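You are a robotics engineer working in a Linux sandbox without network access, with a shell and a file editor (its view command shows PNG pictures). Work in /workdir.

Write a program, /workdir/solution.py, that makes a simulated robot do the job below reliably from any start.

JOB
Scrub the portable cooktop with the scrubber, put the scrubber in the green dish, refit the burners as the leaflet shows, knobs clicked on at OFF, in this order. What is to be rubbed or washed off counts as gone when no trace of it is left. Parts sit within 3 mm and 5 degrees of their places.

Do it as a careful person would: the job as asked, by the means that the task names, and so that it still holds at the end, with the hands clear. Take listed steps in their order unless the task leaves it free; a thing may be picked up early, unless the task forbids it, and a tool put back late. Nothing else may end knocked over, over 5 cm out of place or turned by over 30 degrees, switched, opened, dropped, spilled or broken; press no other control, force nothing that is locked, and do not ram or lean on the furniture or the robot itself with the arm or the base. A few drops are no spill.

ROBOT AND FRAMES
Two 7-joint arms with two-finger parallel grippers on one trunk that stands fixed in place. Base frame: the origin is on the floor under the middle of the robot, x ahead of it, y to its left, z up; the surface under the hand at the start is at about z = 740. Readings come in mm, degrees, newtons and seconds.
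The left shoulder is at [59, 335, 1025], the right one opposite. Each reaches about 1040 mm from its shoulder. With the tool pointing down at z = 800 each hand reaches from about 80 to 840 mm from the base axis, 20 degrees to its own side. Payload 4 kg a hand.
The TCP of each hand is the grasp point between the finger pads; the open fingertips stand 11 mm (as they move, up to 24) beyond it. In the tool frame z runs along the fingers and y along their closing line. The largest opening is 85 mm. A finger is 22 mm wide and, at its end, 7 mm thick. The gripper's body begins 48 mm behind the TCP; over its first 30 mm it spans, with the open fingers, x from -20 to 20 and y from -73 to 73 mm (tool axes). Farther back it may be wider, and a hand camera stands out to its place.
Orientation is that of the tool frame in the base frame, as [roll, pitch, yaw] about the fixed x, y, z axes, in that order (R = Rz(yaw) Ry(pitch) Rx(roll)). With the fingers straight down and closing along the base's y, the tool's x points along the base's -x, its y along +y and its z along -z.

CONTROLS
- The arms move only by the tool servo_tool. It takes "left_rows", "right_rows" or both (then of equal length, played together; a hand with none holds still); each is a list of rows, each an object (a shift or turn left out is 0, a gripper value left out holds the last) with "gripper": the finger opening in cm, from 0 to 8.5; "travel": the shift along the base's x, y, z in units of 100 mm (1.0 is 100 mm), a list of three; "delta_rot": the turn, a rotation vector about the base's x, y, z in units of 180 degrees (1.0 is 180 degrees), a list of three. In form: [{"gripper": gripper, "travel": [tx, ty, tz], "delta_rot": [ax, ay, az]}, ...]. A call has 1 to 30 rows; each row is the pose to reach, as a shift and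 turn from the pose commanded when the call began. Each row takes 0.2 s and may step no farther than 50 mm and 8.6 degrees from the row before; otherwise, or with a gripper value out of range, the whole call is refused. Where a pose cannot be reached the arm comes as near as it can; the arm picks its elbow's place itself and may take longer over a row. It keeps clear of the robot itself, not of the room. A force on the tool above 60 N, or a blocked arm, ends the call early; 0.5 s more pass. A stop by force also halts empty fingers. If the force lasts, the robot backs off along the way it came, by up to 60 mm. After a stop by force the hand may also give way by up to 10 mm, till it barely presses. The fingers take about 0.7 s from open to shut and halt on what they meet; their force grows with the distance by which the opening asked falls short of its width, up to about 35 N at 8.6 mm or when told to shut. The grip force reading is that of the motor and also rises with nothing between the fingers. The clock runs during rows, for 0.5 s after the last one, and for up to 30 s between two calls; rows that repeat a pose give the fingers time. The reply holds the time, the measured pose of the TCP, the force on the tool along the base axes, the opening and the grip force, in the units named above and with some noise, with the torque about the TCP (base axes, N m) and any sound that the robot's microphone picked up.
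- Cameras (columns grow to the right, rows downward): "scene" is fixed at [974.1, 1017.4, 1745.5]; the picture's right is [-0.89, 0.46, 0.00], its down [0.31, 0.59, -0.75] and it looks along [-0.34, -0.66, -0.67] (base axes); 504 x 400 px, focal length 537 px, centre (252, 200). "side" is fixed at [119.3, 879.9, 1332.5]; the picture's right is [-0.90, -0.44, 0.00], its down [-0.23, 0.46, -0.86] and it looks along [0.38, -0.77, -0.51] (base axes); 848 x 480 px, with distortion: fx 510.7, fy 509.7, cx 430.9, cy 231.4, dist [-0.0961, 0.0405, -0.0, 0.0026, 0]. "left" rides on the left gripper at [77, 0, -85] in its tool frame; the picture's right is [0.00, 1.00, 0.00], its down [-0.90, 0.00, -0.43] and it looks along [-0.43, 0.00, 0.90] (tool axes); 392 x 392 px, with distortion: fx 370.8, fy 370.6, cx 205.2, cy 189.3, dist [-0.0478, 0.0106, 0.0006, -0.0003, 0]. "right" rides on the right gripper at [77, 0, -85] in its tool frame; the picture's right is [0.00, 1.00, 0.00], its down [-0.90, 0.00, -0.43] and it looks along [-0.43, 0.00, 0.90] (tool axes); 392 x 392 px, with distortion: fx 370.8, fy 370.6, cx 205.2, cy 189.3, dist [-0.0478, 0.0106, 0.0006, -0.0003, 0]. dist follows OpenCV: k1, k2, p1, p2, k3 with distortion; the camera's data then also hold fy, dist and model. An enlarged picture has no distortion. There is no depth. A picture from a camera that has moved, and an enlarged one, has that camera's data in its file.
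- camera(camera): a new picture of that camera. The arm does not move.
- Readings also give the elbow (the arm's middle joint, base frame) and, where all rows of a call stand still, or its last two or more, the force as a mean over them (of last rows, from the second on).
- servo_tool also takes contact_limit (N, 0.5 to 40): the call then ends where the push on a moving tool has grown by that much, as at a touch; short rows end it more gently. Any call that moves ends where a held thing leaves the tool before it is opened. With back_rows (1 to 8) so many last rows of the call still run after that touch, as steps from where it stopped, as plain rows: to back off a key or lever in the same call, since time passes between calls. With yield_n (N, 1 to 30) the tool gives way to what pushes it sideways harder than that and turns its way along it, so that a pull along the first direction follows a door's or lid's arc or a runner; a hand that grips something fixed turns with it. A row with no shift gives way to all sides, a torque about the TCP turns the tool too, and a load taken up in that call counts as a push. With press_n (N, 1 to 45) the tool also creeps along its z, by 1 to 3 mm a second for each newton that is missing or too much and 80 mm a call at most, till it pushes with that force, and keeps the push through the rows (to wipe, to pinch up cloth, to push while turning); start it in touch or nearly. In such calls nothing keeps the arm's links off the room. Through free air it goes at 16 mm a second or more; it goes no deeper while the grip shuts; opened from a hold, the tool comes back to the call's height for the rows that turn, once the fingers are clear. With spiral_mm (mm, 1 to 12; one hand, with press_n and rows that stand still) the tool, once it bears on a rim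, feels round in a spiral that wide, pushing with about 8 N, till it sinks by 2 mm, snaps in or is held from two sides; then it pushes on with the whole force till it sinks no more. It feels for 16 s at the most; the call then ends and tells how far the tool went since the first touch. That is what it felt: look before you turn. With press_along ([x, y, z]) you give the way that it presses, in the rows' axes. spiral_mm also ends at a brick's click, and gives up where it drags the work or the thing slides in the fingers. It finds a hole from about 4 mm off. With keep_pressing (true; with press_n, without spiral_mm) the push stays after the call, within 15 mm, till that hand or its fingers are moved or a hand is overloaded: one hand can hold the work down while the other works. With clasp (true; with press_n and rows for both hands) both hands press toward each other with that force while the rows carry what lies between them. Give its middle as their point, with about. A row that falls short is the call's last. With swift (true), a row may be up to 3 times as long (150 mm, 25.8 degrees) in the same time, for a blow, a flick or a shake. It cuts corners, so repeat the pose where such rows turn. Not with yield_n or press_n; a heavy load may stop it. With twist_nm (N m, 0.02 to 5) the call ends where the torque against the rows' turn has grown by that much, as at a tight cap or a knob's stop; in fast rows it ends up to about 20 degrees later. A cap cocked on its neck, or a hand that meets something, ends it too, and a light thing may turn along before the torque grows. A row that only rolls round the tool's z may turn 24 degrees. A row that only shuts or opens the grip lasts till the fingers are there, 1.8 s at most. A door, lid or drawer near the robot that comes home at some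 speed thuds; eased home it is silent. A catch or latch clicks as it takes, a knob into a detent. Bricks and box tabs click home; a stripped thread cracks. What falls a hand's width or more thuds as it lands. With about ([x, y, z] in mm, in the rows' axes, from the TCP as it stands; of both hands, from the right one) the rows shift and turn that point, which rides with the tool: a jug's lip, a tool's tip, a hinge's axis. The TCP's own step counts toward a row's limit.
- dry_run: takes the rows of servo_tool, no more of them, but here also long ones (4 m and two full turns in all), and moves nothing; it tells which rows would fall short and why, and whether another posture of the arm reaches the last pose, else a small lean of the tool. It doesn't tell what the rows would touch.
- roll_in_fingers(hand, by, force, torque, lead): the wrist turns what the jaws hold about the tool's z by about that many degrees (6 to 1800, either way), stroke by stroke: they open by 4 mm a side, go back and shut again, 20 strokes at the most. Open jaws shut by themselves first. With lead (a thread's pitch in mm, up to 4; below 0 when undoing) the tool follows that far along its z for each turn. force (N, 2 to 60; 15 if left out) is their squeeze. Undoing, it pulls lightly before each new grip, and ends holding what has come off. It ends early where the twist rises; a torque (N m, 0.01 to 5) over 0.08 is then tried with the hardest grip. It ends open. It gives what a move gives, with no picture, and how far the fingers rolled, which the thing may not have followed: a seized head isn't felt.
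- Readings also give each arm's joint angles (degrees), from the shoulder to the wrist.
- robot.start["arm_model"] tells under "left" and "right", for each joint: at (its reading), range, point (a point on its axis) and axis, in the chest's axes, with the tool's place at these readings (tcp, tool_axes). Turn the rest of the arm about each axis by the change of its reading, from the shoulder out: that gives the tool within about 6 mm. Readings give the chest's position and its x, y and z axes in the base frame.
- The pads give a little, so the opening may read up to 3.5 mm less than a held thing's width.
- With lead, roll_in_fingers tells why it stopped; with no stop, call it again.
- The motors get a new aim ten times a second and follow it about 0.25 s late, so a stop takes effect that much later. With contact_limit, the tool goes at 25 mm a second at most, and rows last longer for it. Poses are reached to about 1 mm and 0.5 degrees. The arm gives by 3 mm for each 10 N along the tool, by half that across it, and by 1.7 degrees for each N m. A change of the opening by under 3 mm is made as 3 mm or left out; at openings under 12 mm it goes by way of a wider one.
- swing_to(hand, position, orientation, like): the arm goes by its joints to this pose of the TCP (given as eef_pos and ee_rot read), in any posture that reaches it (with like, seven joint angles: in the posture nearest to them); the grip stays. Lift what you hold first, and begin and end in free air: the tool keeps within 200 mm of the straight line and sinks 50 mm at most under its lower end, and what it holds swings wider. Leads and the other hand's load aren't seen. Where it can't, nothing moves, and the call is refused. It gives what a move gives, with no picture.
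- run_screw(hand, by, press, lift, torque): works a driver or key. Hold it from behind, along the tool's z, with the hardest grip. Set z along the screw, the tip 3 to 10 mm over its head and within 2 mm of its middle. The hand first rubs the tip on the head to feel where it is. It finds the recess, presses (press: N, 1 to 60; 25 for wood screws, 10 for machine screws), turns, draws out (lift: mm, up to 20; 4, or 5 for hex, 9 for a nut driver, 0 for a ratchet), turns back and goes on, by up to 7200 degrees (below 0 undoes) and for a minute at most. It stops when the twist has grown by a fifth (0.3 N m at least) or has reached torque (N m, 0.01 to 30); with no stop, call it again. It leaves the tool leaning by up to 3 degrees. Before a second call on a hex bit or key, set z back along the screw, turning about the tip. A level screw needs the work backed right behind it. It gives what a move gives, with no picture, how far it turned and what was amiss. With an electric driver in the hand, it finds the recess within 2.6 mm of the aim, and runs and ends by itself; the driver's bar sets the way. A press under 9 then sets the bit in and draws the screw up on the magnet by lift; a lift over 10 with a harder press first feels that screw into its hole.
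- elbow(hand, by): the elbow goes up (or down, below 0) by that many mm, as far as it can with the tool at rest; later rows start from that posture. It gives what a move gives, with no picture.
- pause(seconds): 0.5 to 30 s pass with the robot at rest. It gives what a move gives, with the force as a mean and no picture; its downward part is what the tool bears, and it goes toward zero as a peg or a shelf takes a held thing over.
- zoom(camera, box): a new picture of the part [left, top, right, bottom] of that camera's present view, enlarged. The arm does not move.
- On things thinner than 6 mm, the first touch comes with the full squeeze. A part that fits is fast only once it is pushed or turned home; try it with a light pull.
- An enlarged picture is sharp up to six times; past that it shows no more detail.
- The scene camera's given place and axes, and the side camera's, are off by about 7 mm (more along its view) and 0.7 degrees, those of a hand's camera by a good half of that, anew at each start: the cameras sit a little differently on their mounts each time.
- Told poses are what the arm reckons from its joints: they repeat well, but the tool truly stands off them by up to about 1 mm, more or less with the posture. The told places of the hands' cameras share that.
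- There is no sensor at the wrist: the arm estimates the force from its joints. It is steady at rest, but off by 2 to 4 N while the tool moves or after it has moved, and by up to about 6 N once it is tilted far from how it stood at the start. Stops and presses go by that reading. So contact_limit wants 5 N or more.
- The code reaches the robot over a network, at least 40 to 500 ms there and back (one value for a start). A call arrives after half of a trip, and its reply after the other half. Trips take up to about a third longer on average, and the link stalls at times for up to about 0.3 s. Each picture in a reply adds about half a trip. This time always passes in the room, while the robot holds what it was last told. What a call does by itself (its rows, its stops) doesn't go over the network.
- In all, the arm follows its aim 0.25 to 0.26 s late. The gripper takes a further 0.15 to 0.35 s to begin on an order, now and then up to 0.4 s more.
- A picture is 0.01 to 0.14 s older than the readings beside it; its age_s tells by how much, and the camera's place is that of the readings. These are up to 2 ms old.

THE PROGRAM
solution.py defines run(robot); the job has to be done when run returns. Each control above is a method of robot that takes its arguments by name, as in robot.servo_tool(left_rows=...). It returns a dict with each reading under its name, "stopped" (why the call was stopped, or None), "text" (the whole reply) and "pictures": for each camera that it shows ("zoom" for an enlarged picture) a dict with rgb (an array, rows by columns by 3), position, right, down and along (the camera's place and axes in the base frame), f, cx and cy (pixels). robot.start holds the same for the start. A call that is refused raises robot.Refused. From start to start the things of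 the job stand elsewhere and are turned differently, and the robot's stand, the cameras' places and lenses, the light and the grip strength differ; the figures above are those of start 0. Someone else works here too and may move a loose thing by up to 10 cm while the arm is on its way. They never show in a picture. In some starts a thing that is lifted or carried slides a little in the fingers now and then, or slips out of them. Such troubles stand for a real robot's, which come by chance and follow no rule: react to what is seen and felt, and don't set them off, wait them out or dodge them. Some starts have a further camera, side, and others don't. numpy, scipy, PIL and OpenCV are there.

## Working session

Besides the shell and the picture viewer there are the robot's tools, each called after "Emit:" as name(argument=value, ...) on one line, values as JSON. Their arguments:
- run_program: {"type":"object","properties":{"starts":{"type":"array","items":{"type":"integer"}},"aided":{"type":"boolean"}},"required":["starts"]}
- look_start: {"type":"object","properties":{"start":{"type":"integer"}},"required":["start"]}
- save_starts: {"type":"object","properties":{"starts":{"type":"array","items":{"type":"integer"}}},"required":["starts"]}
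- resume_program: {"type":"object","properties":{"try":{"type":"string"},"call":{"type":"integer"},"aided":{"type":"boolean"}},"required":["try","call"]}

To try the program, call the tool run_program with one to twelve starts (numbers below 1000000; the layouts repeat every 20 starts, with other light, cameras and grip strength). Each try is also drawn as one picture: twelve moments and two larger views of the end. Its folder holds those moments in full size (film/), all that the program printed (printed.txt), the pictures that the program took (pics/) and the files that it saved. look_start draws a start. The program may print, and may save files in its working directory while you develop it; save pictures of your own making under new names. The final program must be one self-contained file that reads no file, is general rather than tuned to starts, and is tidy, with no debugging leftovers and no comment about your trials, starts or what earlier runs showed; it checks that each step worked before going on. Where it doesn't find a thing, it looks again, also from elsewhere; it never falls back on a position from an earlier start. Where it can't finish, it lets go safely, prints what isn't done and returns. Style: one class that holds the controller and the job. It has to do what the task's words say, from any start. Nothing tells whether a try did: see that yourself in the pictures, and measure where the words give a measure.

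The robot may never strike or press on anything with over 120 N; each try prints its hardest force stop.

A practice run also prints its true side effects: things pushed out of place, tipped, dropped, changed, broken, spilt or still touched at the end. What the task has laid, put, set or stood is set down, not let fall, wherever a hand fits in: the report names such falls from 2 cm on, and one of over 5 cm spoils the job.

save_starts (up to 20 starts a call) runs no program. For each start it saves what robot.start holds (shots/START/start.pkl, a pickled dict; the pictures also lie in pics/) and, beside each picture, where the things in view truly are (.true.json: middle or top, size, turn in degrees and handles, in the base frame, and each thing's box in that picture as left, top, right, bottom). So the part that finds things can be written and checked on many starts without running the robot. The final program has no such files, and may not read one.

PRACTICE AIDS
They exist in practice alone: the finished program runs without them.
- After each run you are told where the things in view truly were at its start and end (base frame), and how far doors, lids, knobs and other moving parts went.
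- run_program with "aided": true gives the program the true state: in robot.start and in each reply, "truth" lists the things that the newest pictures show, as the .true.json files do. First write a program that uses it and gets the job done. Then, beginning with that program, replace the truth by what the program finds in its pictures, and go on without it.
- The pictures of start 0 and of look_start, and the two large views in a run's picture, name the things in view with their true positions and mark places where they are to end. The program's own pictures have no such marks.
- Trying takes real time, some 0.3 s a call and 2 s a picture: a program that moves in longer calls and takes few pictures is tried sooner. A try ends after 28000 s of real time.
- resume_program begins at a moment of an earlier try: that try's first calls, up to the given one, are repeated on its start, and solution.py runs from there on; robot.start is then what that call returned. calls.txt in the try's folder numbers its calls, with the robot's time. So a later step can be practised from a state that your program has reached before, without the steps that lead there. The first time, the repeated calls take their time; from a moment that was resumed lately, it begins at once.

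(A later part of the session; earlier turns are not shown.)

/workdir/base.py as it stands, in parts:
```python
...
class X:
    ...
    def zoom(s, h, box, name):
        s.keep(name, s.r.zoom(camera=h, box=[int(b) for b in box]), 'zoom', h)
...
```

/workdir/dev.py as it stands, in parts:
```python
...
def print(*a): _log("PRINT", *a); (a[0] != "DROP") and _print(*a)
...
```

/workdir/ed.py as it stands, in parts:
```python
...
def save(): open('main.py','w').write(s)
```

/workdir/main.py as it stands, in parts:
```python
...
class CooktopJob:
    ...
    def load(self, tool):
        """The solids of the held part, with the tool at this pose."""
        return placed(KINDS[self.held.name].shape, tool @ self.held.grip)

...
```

View /workdir/v/a.png

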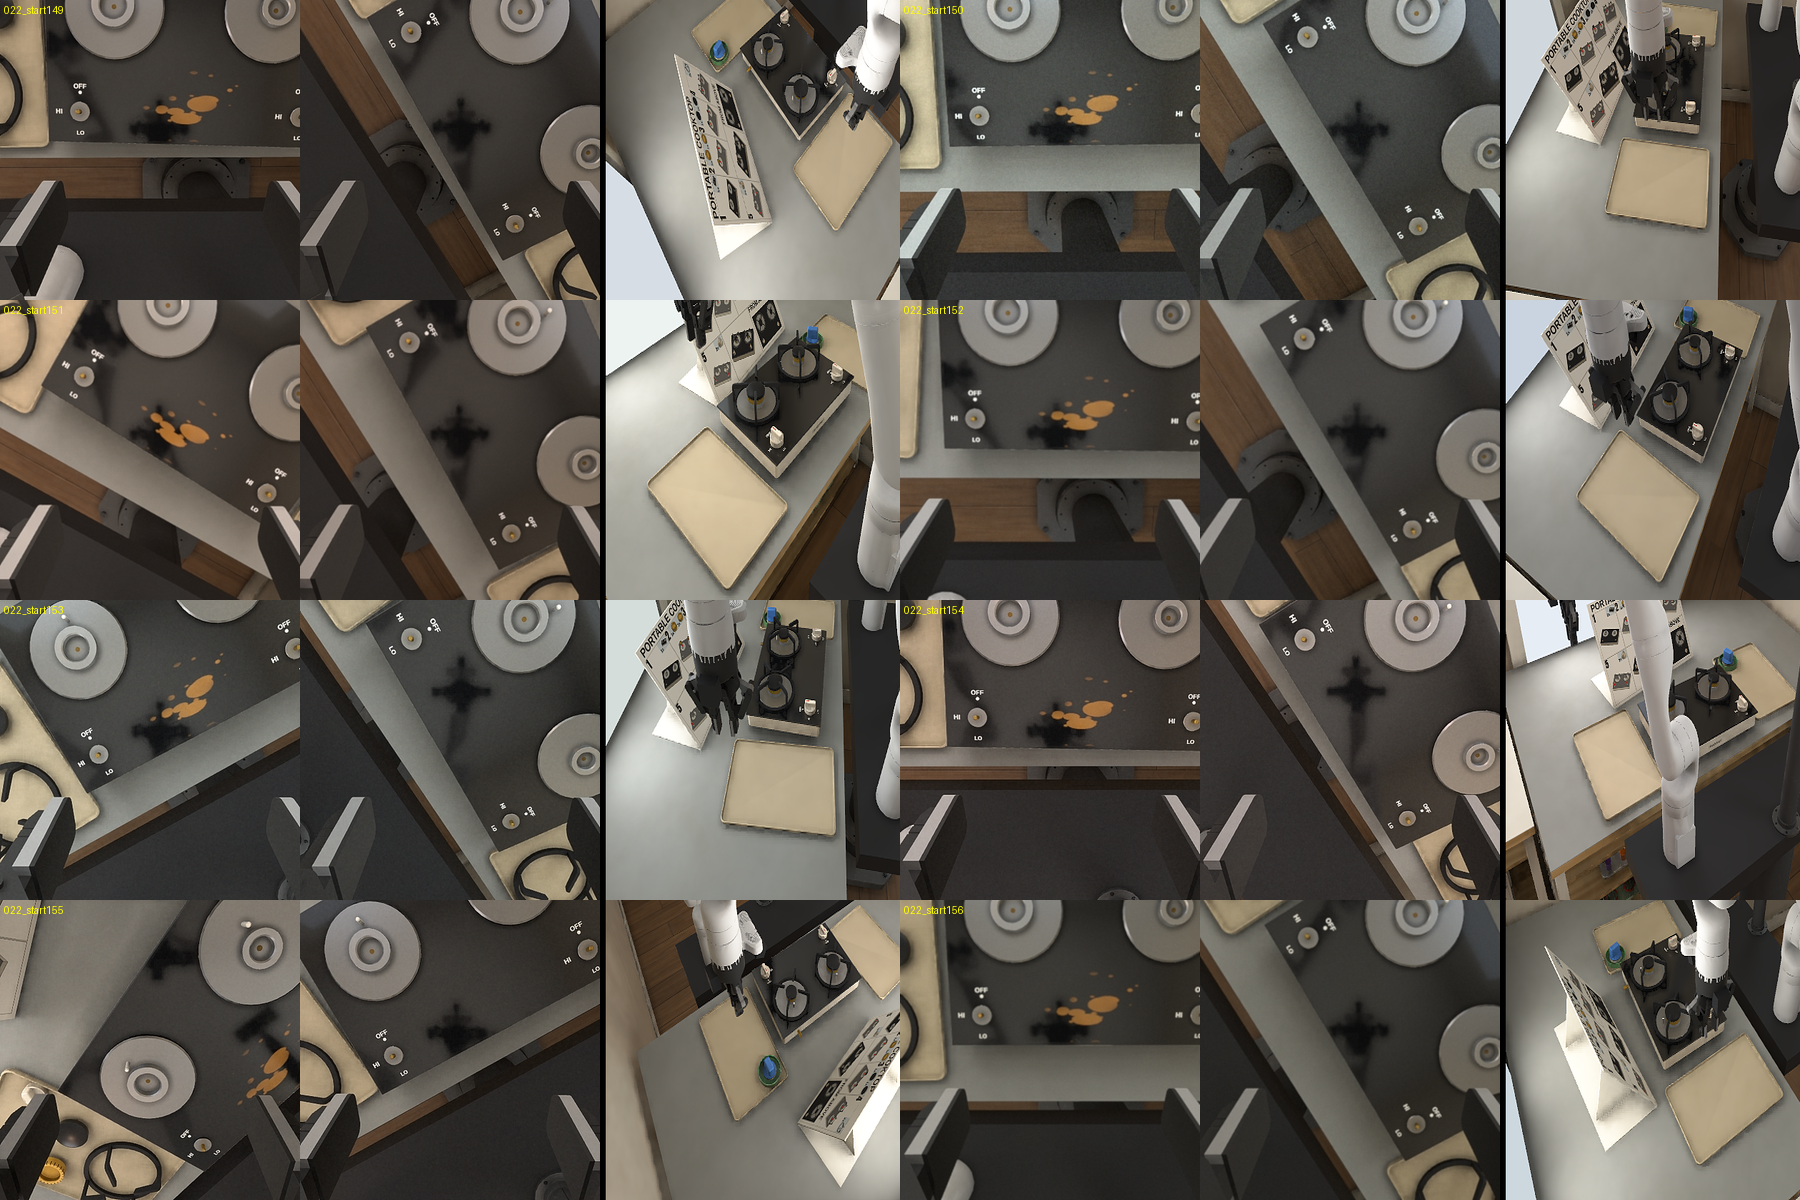

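Emit:
run_program(starts=[157,158,159,162,160,161,163,164])

```text
start 157: the program ran to its end; ended at 410 s after 262 calls; force stops 0; side effects: none; picture: runs/023_start157/film.png
truly, at the start (base frame, mm): scrubber middle [631.0, -371.0, 766.0], turned -83.0 degrees; portable cooktop middle [558.0, 19.0, 783.0], turned -91.0 degrees; green dish top [618.0, -262.0, 749.0], turned -83.0 degrees; large burner head middle [532.0, 387.0, 755.0], turned -90.0 degrees; large burner cap middle [532.0, 292.0, 752.0], turned -90.0 degrees; pan support middle [413.0, 337.0, 771.0], turned -90.0 degrees; small burner head middle [531.0, -278.0, 755.0], turned -83.0 degrees; small burner cap middle [562.0, -351.0, 752.0], turned 8.0 degrees; pan support middle [419.0, -342.0, 771.0], turned -83.0 degrees; burner knob middle [679.0, 483.0, 754.0], turned 116.0 degrees; burner knob middle [615.0, 293.0, 758.0], turned -55.0 degrees; scrubber tray middle [505.0, -331.0, 745.0], turned -83.0 degrees; knob tray middle [500.0, 337.0, 745.0], turned -90.0 degrees; green dish middle [618.0, -262.0, 752.0], turned -83.0 degrees
truly, at the end (base frame, mm): scrubber middle [618.0, -262.0, 771.0], turned -90.0 degrees; portable cooktop middle [558.0, 19.0, 783.0], turned -91.0 degrees; green dish top [618.0, -262.0, 749.0], turned -83.0 degrees; large burner head middle [595.0, 118.0, 822.0], turned -107.0 degrees; large burner cap middle [595.0, 118.0, 835.0], turned -136.0 degrees; pan support middle [595.0, 118.0, 830.0], turned -92.0 degrees; small burner head middle [590.0, -82.0, 822.0], turned -70.0 degrees; small burner cap middle [590.0, -82.0, 835.0], turned 22.0 degrees; pan support middle [591.0, -81.0, 830.0], turned -1.0 degrees; burner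 knob middle [459.0, -124.0, 820.0], turned -92.0 degrees; burner knob middle [465.0, 166.0, 820.0], turned -92.0 degrees; scrubber tray middle [506.0, -331.0, 745.0], turned -83.0 degrees; knob tray middle [500.0, 337.0, 745.0], turned -90.0 degrees; green dish middle [618.0, -262.0, 752.0], turned -83.0 degrees
fit the knob on the large stem: the knob is no longer where it was
The job is done.

start 158: the program ran to its end; ended at 425 s after 260 calls; force stops 0; side effects: none; picture: runs/023_start158/film.png
truly, at the start (base frame, mm): scrubber middle [570.0, -407.0, 766.0], turned -64.0 degrees; portable cooktop middle [424.0, -37.0, 783.0], turned -93.0 degrees; green dish top [574.0, -306.0, 749.0], turned -87.0 degrees; large burner head middle [494.0, 340.0, 755.0], turned -90.0 degrees; large burner cap middle [494.0, 245.0, 752.0], turned -90.0 degrees; pan support middle [375.0, 290.0, 771.0], turned -90.0 degrees; small burner head middle [486.0, -315.0, 755.0], turned -87.0 degrees; small burner cap middle [491.0, -410.0, 752.0], turned -87.0 degrees; pan support middle [370.0, -371.0, 771.0], turned -87.0 degrees; burner knob middle [604.0, 357.0, 758.0], turned 81.0 degrees; burner knob middle [575.0, 272.0, 758.0], turned 134.0 degrees; scrubber tray middle [457.0, -367.0, 745.0], turned -87.0 degrees; green dish middle [574.0, -306.0, 752.0], turned -87.0 degrees
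truly, at the end (base frame, mm): scrubber middle [575.0, -306.0, 771.0], turned -90.0 degrees; portable cooktop middle [424.0, -37.0, 783.0], turned -93.0 degrees; green dish top [574.0, -306.0, 749.0], turned -87.0 degrees; large burner head middle [464.0, 60.0, 822.0], turned -124.0 degrees; large burner cap middle [464.0, 60.0, 835.0], turned -108.0 degrees; pan support middle [464.0, 60.0, 830.0], turned -3.0 degrees; small burner head middle [454.0, -139.0, 822.0], turned -75.0 degrees; small burner cap middle [453.0, -139.0, 835.0], turned -61.0 degrees; pan support middle [454.0, -140.0, 830.0], turned -3.0 degrees; burner knob middle [336.0, 112.0, 820.0], turned -93.0 degrees; burner knob middle [321.0, -177.0, 820.0], turned -93.0 degrees; scrubber tray middle [457.0, -367.0, 745.0], turned -87.0 degrees; green dish middle [574.0, -306.0, 752.0], turned -87.0 degrees; knob tray middle [462.0, 290.0, 745.0], turned -90.0 degrees
The job is done.

start 159: the program ran to its end; ended at 541 s after 275 calls; force stops 0; side effects: none; picture: runs/023_start159/film.png
truly, at the start (base frame, mm): scrubber middle [533.0, -380.0, 766.0], turned -90.0 degrees; portable cooktop middle [414.0, 13.0, 783.0], turned -92.0 degrees; green dish top [534.0, -270.0, 749.0], turned -90.0 degrees; large burner head middle [453.0, 399.0, 755.0], turned -91.0 degrees; large burner cap middle [451.0, 304.0, 752.0], turned -91.0 degrees; pan support middle [333.0, 351.0, 771.0], turned -91.0 degrees; small burner head middle [446.0, -274.0, 755.0], turned -90.0 degrees; small burner cap middle [445.0, -369.0, 752.0], turned -90.0 degrees; pan support middle [326.0, -323.0, 771.0], turned -90.0 degrees; burner knob middle [545.0, 422.0, 758.0], turned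 -147.0 degrees; burner knob middle [567.0, 306.0, 758.0], turned -159.0 degrees; green dish middle [534.0, -270.0, 752.0], turned -90.0 degrees; scrubber tray middle [413.0, -323.0, 745.0], turned -90.0 degrees; portable cooktop leaflet middle [742.0, -32.0, 873.0], turned -88.0 degrees; knob tray middle [420.0, 349.0, 745.0], turned -91.0 degrees
truly, at the end (base frame, mm): scrubber middle [534.0, -270.0, 771.0], turned -75.0 degrees; portable cooktop middle [414.0, 13.0, 783.0], turned -92.0 degrees; green dish top [534.0, -270.0, 749.0], turned -91.0 degrees; large burner head middle [452.0, 112.0, 822.0], turned -137.0 degrees; large burner cap middle [451.0, 113.0, 835.0], turned -123.0 degrees; pan support middle [445.0, -87.0, 830.0], turned 88.0 degrees; small burner head middle [445.0, -88.0, 822.0], turned -92.0 degrees; small burner cap middle [446.0, -87.0, 835.0], turned -77.0 degrees; pan support middle [450.0, 112.0, 830.0], turned -92.0 degrees; burner knob middle [314.0, -129.0, 820.0], turned -92.0 degrees; burner knob middle [322.0, 161.0, 820.0], turned -92.0 degrees; green dish middle [534.0, -270.0, 752.0], turned -91.0 degrees; scrubber tray middle [413.0, -323.0, 745.0], turned -90.0 degrees; knob tray middle [420.0, 349.0, 745.0], turned -91.0 degrees
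The job is done.

start 162: the program ran to its end; ended at 460 s after 274 calls; force stops 0; side effects: none; picture: runs/023_start162/film.png
truly, at the start (base frame, mm): scrubber middle [601.0, -293.0, 766.0], turned -143.0 degrees; portable cooktop middle [447.0, 113.0, 783.0], turned -94.0 degrees; green dish top [581.0, -160.0, 749.0], turned -87.0 degrees; large burner head middle [494.0, 490.0, 755.0], turned -90.0 degrees; large burner cap middle [494.0, 395.0, 752.0], turned -90.0 degrees; pan support middle [375.0, 440.0, 771.0], turned -90.0 degrees; small burner head middle [494.0, -170.0, 755.0], turned -87.0 degrees; small burner cap middle [499.0, -265.0, 752.0], turned -87.0 degrees; pan support middle [378.0, -226.0, 771.0], turned -87.0 degrees; burner knob middle [557.0, 525.0, 758.0], turned 74.0 degrees; burner knob middle [597.0, 418.0, 758.0], turned 95.0 degrees; scrubber tray middle [465.0, -221.0, 745.0], turned -87.0 degrees; green dish middle [581.0, -160.0, 752.0], turned -87.0 degrees; knob tray middle [462.0, 440.0, 745.0], turned -90.0 degrees; portable cooktop leaflet middle [769.0, 58.0, 873.0], turned -89.0 degrees
truly, at the end (base frame, mm): scrubber middle [582.0, -160.0, 771.0], turned -75.0 degrees; portable cooktop middle [447.0, 113.0, 783.0], turned -94.0 degrees; green dish top [581.0, -160.0, 749.0], turned -87.0 degrees; large burner head middle [488.0, 211.0, 822.0], turned -124.0 degrees; large burner cap middle [488.0, 211.0, 835.0], turned -124.0 degrees; pan support middle [488.0, 211.0, 830.0], turned -95.0 degrees; small burner cap middle [474.0, 11.0, 835.0], turned -88.0 degrees; pan support middle [474.0, 11.0, 830.0], turned -94.0 degrees; burner knob middle [341.0, -25.0, 820.0], turned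 -94.0 degrees; burner knob middle [361.0, 265.0, 820.0], turned -94.0 degrees; knob tray middle [462.0, 440.0, 745.0], turned -90.0 degrees; scrubber tray middle [465.0, -221.0, 745.0], turned -87.0 degrees; green dish middle [581.0, -160.0, 752.0], turned -87.0 degrees
fit the small cap on the small burner: the small cap is no longer where it was
The job is done.

start 160: the program ran to its end; ended at 469 s after 274 calls; force stops 0; side effects: none; picture: runs/023_start160/film.png
truly, at the start (base frame, mm): scrubber middle [472.0, -365.0, 762.0], turned 135.0 degrees; portable cooktop middle [562.0, 100.0, 783.0], turned -90.0 degrees; green dish top [683.0, -221.0, 749.0], turned -178.0 degrees; large burner head middle [575.0, 497.0, 755.0], turned -88.0 degrees; large burner cap middle [578.0, 402.0, 752.0], turned -88.0 degrees; pan support middle [458.0, 443.0, 771.0], turned -88.0 degrees; small burner head middle [594.0, -170.0, 755.0], turned -90.0 degrees; small burner cap middle [592.0, -247.0, 752.0], turned -81.0 degrees; pan support middle [475.0, -220.0, 771.0], turned -90.0 degrees; burner knob middle [658.0, 495.0, 758.0], turned -123.0 degrees; burner knob middle [668.0, 368.0, 758.0], turned -152.0 degrees; knob tray middle [545.0, 446.0, 745.0], turned -88.0 degrees; scrubber tray middle [562.0, -220.0, 745.0], turned -90.0 degrees; portable cooktop leaflet middle [878.0, 168.0, 873.0], turned -79.0 degrees
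truly, at the end (base frame, mm): scrubber middle [684.0, -220.0, 771.0], turned 105.0 degrees; portable cooktop middle [562.0, 100.0, 783.0], turned -90.0 degrees; green dish top [683.0, -221.0, 749.0], turned -178.0 degrees; large burner head middle [596.0, 200.0, 822.0], turned -118.0 degrees; large burner cap middle [596.0, 201.0, 835.0], turned -103.0 degrees; pan support middle [596.0, 200.0, 830.0], turned -90.0 degrees; small burner head middle [596.0, 1.0, 822.0], turned -90.0 degrees; small burner cap middle [596.0, 0.0, 835.0], turned -82.0 degrees; pan support middle [597.0, 0.0, 830.0], turned 0.0 degrees; burner knob middle [466.0, -45.0, 820.0], turned -90.0 degrees; burner knob middle [466.0, 245.0, 820.0], turned -90.0 degrees; knob tray middle [545.0, 446.0, 745.0], turned -88.0 degrees; scrubber tray middle [562.0, -220.0, 745.0], turned -90.0 degrees; green dish middle [683.0, -221.0, 752.0], turned -178.0 degrees
fit the support on the large burner: the support slipped out of the fingers
The job is done.

start 161: the program ran to its end; ended at 565 s after 302 calls; force stops 0; side effects: none; picture: runs/023_start161/film.png
truly, at the start (base frame, mm): scrubber middle [504.0, -355.0, 766.0], turned -13.0 degrees; portable cooktop middle [459.0, 66.0, 783.0], turned -91.0 degrees; green dish top [506.0, -216.0, 749.0], turned -92.0 degrees; large burner head middle [444.0, 440.0, 755.0], turned -90.0 degrees; large burner cap middle [444.0, 345.0, 752.0], turned -90.0 degrees; pan support middle [325.0, 390.0, 771.0], turned -90.0 degrees; small burner head middle [426.0, -228.0, 755.0], turned -91.0 degrees; small burner cap middle [424.0, -323.0, 752.0], turned -91.0 degrees; pan support middle [306.0, -276.0, 771.0],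 turned -91.0 degrees; burner knob middle [558.0, 557.0, 754.0], turned -89.0 degrees; burner knob middle [515.0, 371.0, 758.0], turned -65.0 degrees; green dish middle [506.0, -216.0, 752.0], turned -92.0 degrees; scrubber tray middle [393.0, -278.0, 745.0], turned -91.0 degrees; knob tray middle [412.0, 390.0, 745.0], turned -90.0 degrees; portable cooktop leaflet middle [755.0, 74.0, 873.0], turned -92.0 degrees
truly, at the end (base frame, mm): scrubber middle [506.0, -216.0, 771.0], turned -75.0 degrees; portable cooktop middle [459.0, 66.0, 783.0], turned -91.0 degrees; green dish top [506.0, -216.0, 749.0], turned -92.0 degrees; large burner head middle [495.0, 166.0, 822.0], turned -120.0 degrees; large burner cap middle [494.0, 166.0, 835.0], turned -106.0 degrees; pan support middle [491.0, -34.0, 830.0], turned -91.0 degrees; small burner head middle [492.0, -34.0, 822.0], turned -92.0 degrees; small burner cap middle [491.0, -34.0, 835.0], turned -77.0 degrees; pan support middle [493.0, 165.0, 830.0], turned -91.0 degrees; burner knob middle [361.0, -78.0, 820.0], turned -91.0 degrees; burner knob middle [365.0, 212.0, 820.0], turned -91.0 degrees; knob tray middle [412.0, 390.0, 745.0], turned -90.0 degrees; scrubber tray middle [393.0, -278.0, 745.0], turned -91.0 degrees; green dish middle [506.0, -216.0, 752.0], turned -92.0 degrees
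scrub the cooktop: the scrubber is no longer where it was
The job is done.

start 163: the program ran to its end; ended at 451 s after 267 calls; force stops 0; side effects: none; picture: runs/023_start163/film.png
truly, at the start (base frame, mm): scrubber middle [536.0, -392.0, 766.0], turned -50.0 degrees; portable cooktop middle [379.0, 12.0, 783.0], turned 89.0 degrees; green dish top [523.0, -273.0, 749.0], turned -94.0 degrees; large burner head middle [430.0, 400.0, 755.0], turned -94.0 degrees; large burner cap middle [424.0, 305.0, 752.0], turned -94.0 degrees; pan support middle [308.0, 358.0, 771.0], turned -94.0 degrees; small burner head middle [434.0, -271.0, 755.0], turned -94.0 degrees; small burner cap middle [427.0, -366.0, 752.0], turned -94.0 degrees; pan support middle [312.0, -312.0, 771.0], turned -94.0 degrees; burner knob middle [541.0, 415.0, 758.0], turned 143.0 degrees; burner knob middle [507.0, 334.0, 758.0], turned -135.0 degrees; green dish middle [523.0, -273.0, 752.0], turned -94.0 degrees; scrubber tray middle [399.0, -319.0, 745.0], turned -94.0 degrees; knob tray middle [395.0, 352.0, 745.0], turned -94.0 degrees; portable cooktop leaflet middle [754.0, 45.0, 873.0], turned -101.0 degrees
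truly, at the end (base frame, mm): scrubber middle [523.0, -273.0, 771.0], turned -75.0 degrees; portable cooktop middle [379.0, 12.0, 783.0], turned 89.0 degrees; large burner head middle [343.0, -88.0, 822.0], turned -155.0 degrees; large burner cap middle [343.0, -87.0, 835.0], turned -140.0 degrees; pan support middle [348.0, 113.0, 830.0], turned 179.0 degrees; small burner head middle [348.0, 113.0, 822.0], turned -96.0 degrees; small burner cap middle [347.0, 113.0, 835.0], turned -81.0 degrees; pan support middle [343.0, -86.0, 830.0], turned 178.0 degrees; burner knob middle [479.0, 154.0, 820.0], turned 89.0 degrees; burner knob middle [472.0, -135.0, 820.0], turned 89.0 degrees; green dish middle [523.0, -273.0, 752.0], turned -94.0 degrees; scrubber tray middle [399.0, -319.0, 745.0], turned -94.0 degrees; knob tray middle [395.0, 352.0, 745.0], turned -94.0 degrees
The job is done.

start 164: the program ran to its end; ended at 491 s after 298 calls; force stops 0; side effects: none; picture: runs/023_start164/film.png
truly, at the start (base frame, mm): scrubber middle [551.0, -379.0, 762.0], turned -97.0 degrees; portable cooktop middle [447.0, 112.0, 783.0], turned -87.0 degrees; green dish top [582.0, -165.0, 749.0], turned -90.0 degrees; large burner head middle [494.0, 490.0, 755.0], turned -90.0 degrees; large burner cap middle [494.0, 395.0, 752.0], turned -90.0 degrees; pan support middle [375.0, 440.0, 771.0], turned -90.0 degrees; small burner head middle [494.0, -170.0, 755.0], turned -90.0 degrees; small burner cap middle [511.0, -250.0, 752.0], turned -117.0 degrees; pan support middle [375.0, -220.0, 771.0], turned -90.0 degrees; burner knob middle [526.0, 626.0, 754.0], turned 123.0 degrees; burner knob middle [607.0, 414.0, 758.0], turned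 142.0 degrees; scrubber tray middle [462.0, -220.0, 745.0], turned -90.0 degrees; green dish middle [582.0, -165.0, 752.0], turned -90.0 degrees; knob tray middle [462.0, 440.0, 745.0], turned -90.0 degrees
truly, at the end (base frame, mm): scrubber middle [582.0, -164.0, 771.0], turned -75.0 degrees; portable cooktop middle [447.0, 112.0, 783.0], turned -87.0 degrees; green dish top [582.0, -165.0, 749.0], turned -90.0 degrees; large burner head middle [477.0, 214.0, 822.0], turned -116.0 degrees; large burner cap middle [477.0, 214.0, 835.0], turned -117.0 degrees; pan support middle [477.0, 213.0, 830.0], turned -87.0 degrees; small burner head middle [487.0, 14.0, 822.0], turned -86.0 degrees; small burner cap middle [487.0, 14.0, 835.0], turned -114.0 degrees; pan support middle [486.0, 14.0, 830.0], turned -87.0 degrees; burner knob middle [358.0, -37.0, 820.0], turned -87.0 degrees; burner knob middle [345.0, 253.0, 820.0], turned -87.0 degrees; knob tray middle [462.0, 440.0, 745.0], turned -90.0 degrees; scrubber tray middle [462.0, -220.0, 745.0], turned -90.0 degrees; green dish middle [582.0, -165.0, 752.0], turned -90.0 degrees
fit the small head on the small burner: the small head slipped out of the fingers
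fit the large head on the large burner: the large head slipped out of the fingers
The job is done.
```

```bash
cd /workdir && python3 - <<'E'
import glob,json,numpy as np
from PIL import Image,ImageDraw
out=Image.new('RGB',(1600,800))
for k,r in enumerate(['runs/021_start148','runs/022_start151']):
    files=sorted(glob.glob(r+'/pics/*zoom.png'))
    meta=[json.load(open(f[:-3]+'json')) for f in files]
    P=np.array([m['position'] for m in meta])
    hits=[j for j in range(20,len(P)-1) if np.linalg.norm(P[j]-P[j+1])<15]
    print(r,[(files[j].split('/')[-1],P[j].tolist(),P[j+1].tolist()) for j in hits])
    if hits:
        j=hits[0]
        for c,i in enumerate(range(j-1,j+3)):
            out.paste(Image.open(files[i]).convert('RGB').resize((400,400)),(400*c,400*k))
            ImageDraw.Draw(out).text((400*c+4,400*k+4),files[i],fill=(255,255,0))
out.save('v/b.png')
E
```

```text
runs/021_start148 []
runs/022_start151 [('243_zoom.png', [608.0, 350.0, 986.0], [607.9, 350.3, 984.8])]
```

```bash
cd /workdir && cmp main.py solution.py && md5sum solution.py runs/02[123]_*/solution.py | awk '{print $1}' | sort | uniq -c && python3 c12.py 'runs/023_*' && for r in runs/02[123]_*; do grep -v 'job is done' $r/printed.txt | sed "s|^|${r#runs/}: |"; done; grep -L 'The job is done' runs/02[123]_*/printed.txt
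```

```text
     25 44fa3187d395e793e847e0851cf1f779
021_start140: fit the small head on the small burner: the small head is no longer where it was
021_start140: fit the support on the small burner: the support slipped out of the fingers
021_start141: fit the large cap on the large burner: the large cap slipped out of the fingers
021_start144: fit the knob on the large stem: the knob is no longer where it was
021_start145: fit the large cap on the large burner: the large cap is no longer where it was
021_start145: fit the large cap on the large burner: the large cap slipped out of the fingers
021_start147: fit the large head on the large burner: the large head is no longer where it was
021_start147: fit the small cap on the small burner: the small cap slipped out of the fingers
021_start148: fit the large cap on the large burner: the large cap did not drop into its seat
022_start151: fit the support on the large burner: the support did not drop into its seat
023_start157: fit the knob on the large stem: the knob is no longer where it was
023_start160: fit the support on the large burner: the support slipped out of the fingers
023_start161: scrub the cooktop: the scrubber is no longer where it was
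023_start162: fit the small cap on the small burner: the small cap is no longer where it was
023_start164: fit the small head on the small burner: the small head slipped out of the fingers
023_start164: fit the large head on the large burner: the large head slipped out of the fingers
```

View /workdir/v/a.png

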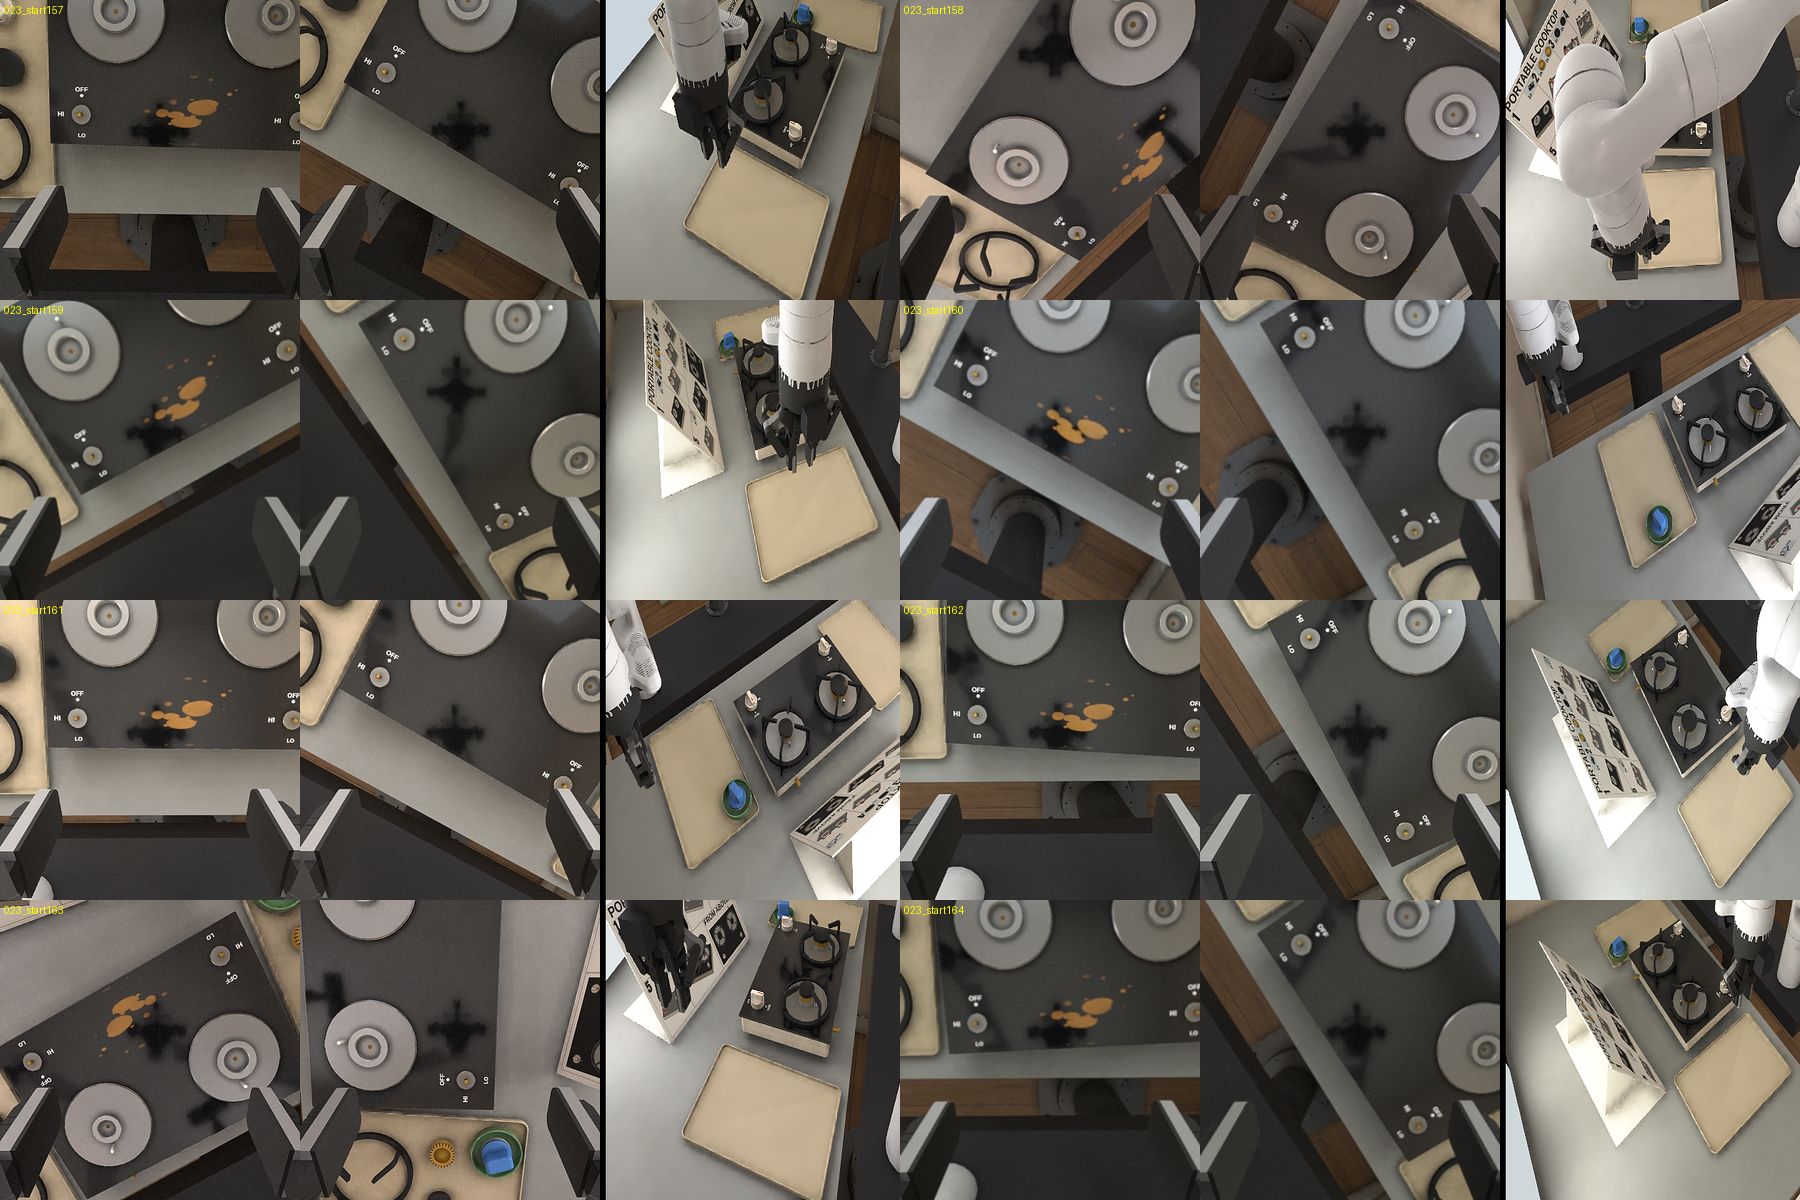

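View /workdir/v/b.png

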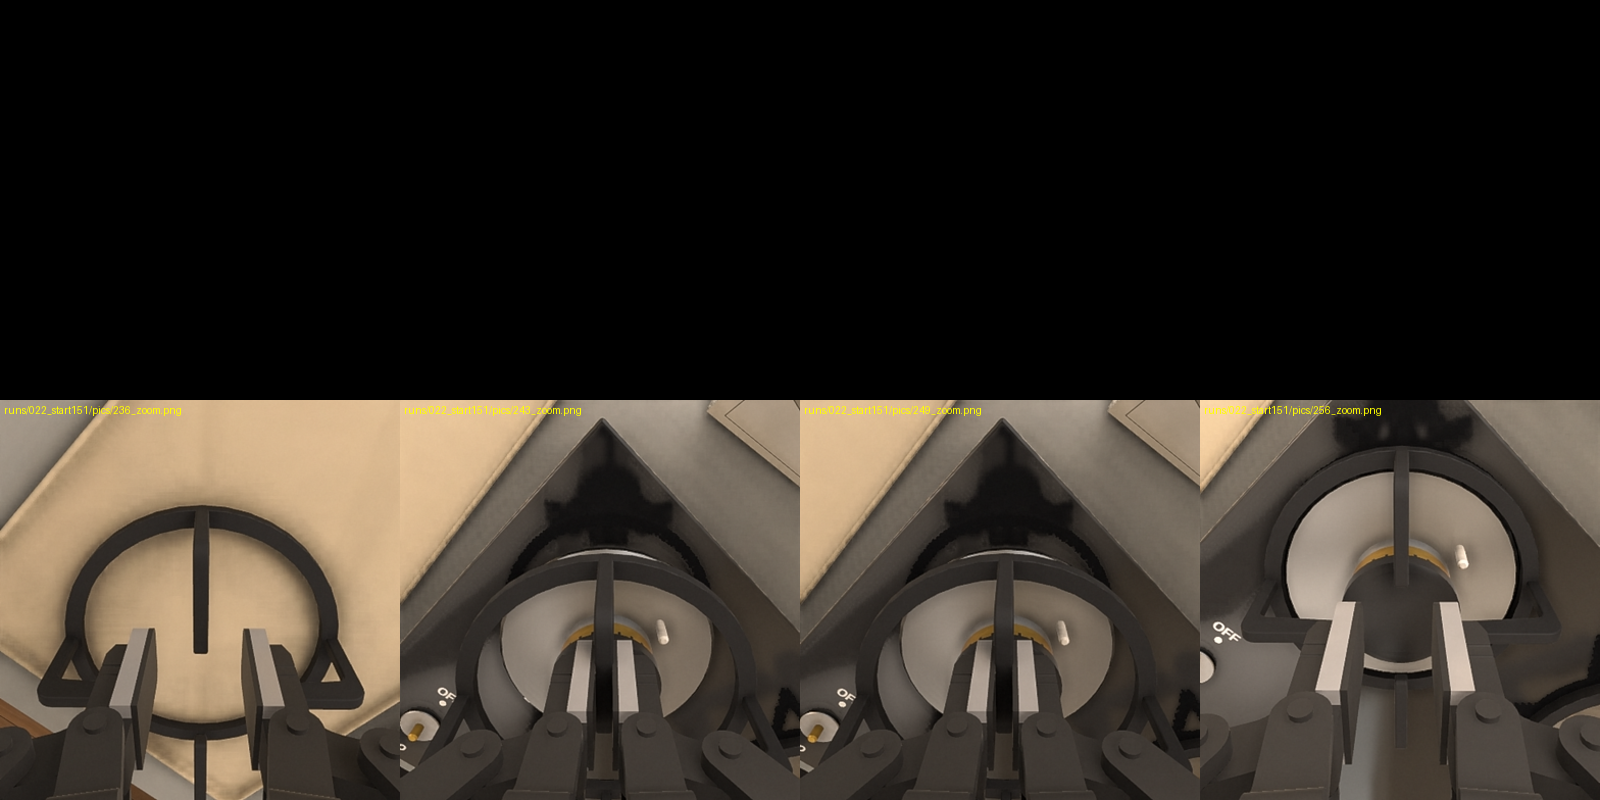

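```bash
cd /workdir && cat > c13.py <<'E'
# end truths as reported: cooktop (x,y,yaw) | large head, large cap, small head, small cap (x,y) | supports, knobs (x,y,yaw) | scrubber, dish
import numpy as np
N=None
D={
140:((562,100,-90),(596,200),(596,200),N,(596,0),[(596,199,-90),(597,0,0)],[(466,-45,-90),(466,245,-90)],(683,-220),(683,-221)),
141:((459,67,-91),(494,166),(494,166),(492,-34),(492,-34),[(491,-35,-91),(495,166,-91)],[(361,-77,-91),(364,213,-91)],(507,-216),(506,-216)),
143:((379,12,89),(343,-88),(342,-88),(348,113),(348,113),[(343,-87,179),(348,112,178)],[(479,154,89),(472,-136,89)],(523,-273),(522,-273)),
144:((447,112,-87),(478,214),(477,214),(487,14),(487,14),[(477,214,-87),(487,14,-87)],[(358,-37,-87),(345,253,-88)],(582,-165),(582,-165)),
145:((413,106,-91),(449,204),(449,204),(445,6),(445,5),[(448,205,-91),(445,4,-91)],[(320,253,-91),(314,-37,-91)],(582,-165),(582,-165)),
146:((480,56,-89),(513,157),(513,158),N,(517,-44),[(513,156,-89),(515,-43,-89)],[(387,-90,-89),(382,200,-89)],(583,-214),(582,-215)),
147:((484,109,-85),(510,212),(510,212),(528,12),(527,12),[(509,211,5),(528,12,-85)],[(402,-44,-85),(376,244,-85)],(631,-165),(632,-165)),
148:((471,10,-88),(501,111),(502,110),(508,-89),(508,-89),[(501,110,-88),(508,-90,2)],[(370,152,-89),(379,-138,-88)],(588,-266),(589,-266)),
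149:((418,114,-92),(455,213),(455,213),N,(449,12),[(453,212,-92),(449,14,-92)],[(317,-28,-92),(326,261,-91)],(591,-162),(592,-162)),
150:((522,57,-90),(556,156),(555,157),(557,-42),(557,-43),[(555,156,-90),(558,-42,-90)],[(427,-89,-90),(425,201,-89)],(626,-227),(625,-227)),
151:((480,170,-92),(518,268),(518,268),(511,68),(510,68),[(518,267,-92),(510,68,-92)],[(390,318,-92),(379,28,-92)],(581,-113),(580,-114)),
152:((493,105,-91),(529,205),(529,205),(526,5),(526,5),[(528,205,-90),(525,5,-91)],[(396,-39,-91),(399,251,-91)],(635,-161),(635,-161)),
153:((417,9,-92),(454,108),(455,108),(448,-93),(448,-93),[(454,107,-2),(447,-93,-92)],[(316,-133,-92),(326,157,-92)],(528,-279),(527,-279)),
154:((377,66,-91),(413,165),(413,165),(410,-35),(409,-35),[(410,-35,89),(412,164,-91)],[(278,-77,-91),(283,213,-91)],(546,-211),(546,-211)),
155:((387,-44,-91),(424,55),(424,55),(419,-145),(419,-145),[(424,55,-1),(419,-145,-1)],[(288,-187,-91),(294,103,-91)],(532,-315),(532,-315)),
156:((440,96,-90),(474,196),(474,196),(474,-4),(473,-4),[(474,-5,-90),(474,196,90)],[(344,-49,-90),(344,241,-90)],(548,-181),(548,-181)),
157:((558,19,-91),(595,118),(595,118),(590,-82),(590,-82),[(595,118,-92),(591,-81,-1)],[(459,-124,-92),(465,166,-92)],(618,-262),(618,-262)),
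158:((424,-37,-93),(464,60),(464,60),(454,-139),(453,-139),[(464,60,-3),(454,-140,-3)],[(336,112,-93),(321,-177,-93)],(575,-306),(574,-306)),
159:((414,13,-92),(452,112),(451,113),(445,-88),(446,-87),[(445,-87,88),(450,112,-92)],[(314,-129,-92),(322,161,-92)],(534,-270),(534,-270)),
162:((447,113,-94),(488,211),(488,211),N,(474,11),[(488,211,-95),(474,11,-94)],[(341,-25,-94),(361,265,-94)],(582,-160),(581,-160)),
160:((562,100,-90),(596,200),(596,201),(596,1),(596,0),[(596,200,-90),(597,0,0)],[(466,-45,-90),(466,245,-90)],(684,-220),(683,-221)),
161:((459,66,-91),(495,166),(494,166),(492,-34),(491,-34),[(491,-34,-91),(493,165,-91)],[(361,-78,-91),(365,212,-91)],(506,-216),(506,-216)),
163:((379,12,89),(343,-88),(343,-87),(348,113),(347,113),[(348,113,179),(343,-86,178)],[(479,154,89),(472,-135,89)],(523,-273),(523,-273)),
164:((447,112,-87),(477,214),(477,214),(487,14),(487,14),[(477,213,-87),(486,14,-87)],[(358,-37,-87),(345,253,-87)],(582,-164),(582,-165)),
}
W=lambda a,p:abs((a+p/2)%p-p/2)
worst=[]
for s,(c,lh,lc,sh,sc,sup,kn,scr,dish) in D.items():
    a=np.radians(c[2]+90);R=np.array([[np.cos(a),-np.sin(a)],[np.sin(a),np.cos(a)]])
    P=lambda u,v:np.array(c[:2])+R@(u,v)
    L,S,K=P(34,100),P(34,-100),[P(-96,145),P(-96,-145)]
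    d=lambda p,q:np.linalg.norm(np.array(p[:2])-q)
    mm=[d(lh,L),d(lc,L),d(sc,S)]+([d(sh,S)] if sh else [])+[min(d(p,q) for p in sup) for q in (L,S)]+[min(d(p,q) for p in kn) for q in K]
    deg=[W(p[2]-c[2],90) for p in sup]+[W(p[2]-c[2],360) for p in kn]
    worst.append((max(mm),max(deg),d(scr,np.array(dish))));print(s,*np.round(worst[-1],1),end=' | ')
print('\n',len(worst),np.round(np.max(worst,0),1))
E
python3 c13.py; echo; grep -nE 'open\(|pickle|truth|imwrite|\.save\(|TODO|debug' solution.py; grep -n 'print(' solution.py; grep -c '^class ' solution.py; cmp main.py solution.py && echo same
```

```text
140 1.0 0.0 1.0 | 141 1.7 0.0 1.0 | 143 2.0 1.0 1.0 | 144 2.3 1.0 0.0 | 145 1.4 0.0 0.0 | 146 1.6 0.0 1.4 | 147 1.5 0.0 1.0 | 148 1.3 1.0 1.0 | 149 2.6 1.0 1.0 | 150 2.2 1.0 1.0 | 151 1.8 0.0 1.4 | 152 1.7 1.0 0.0 | 153 1.0 0.0 1.0 | 154 1.6 0.0 0.0 | 155 1.3 0.0 0.0 | 156 1.0 0.0 0.0 | 157 1.3 1.0 0.0 | 158 1.9 0.0 1.0 | 159 1.9 0.0 0.0 | 162 0.7 1.0 1.0 | 160 1.0 0.0 1.4 | 161 1.8 0.0 0.0 | 163 2.0 1.0 0.0 | 164 1.9 0.0 1.0 | 
 24 [2.6 1.  1.4]

1163:                print(f'{title}: {trouble}')
1182:        print('Not done: ' + '; '.join(step[0] for step in steps) if steps else 'The job is done.')
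1
same
```

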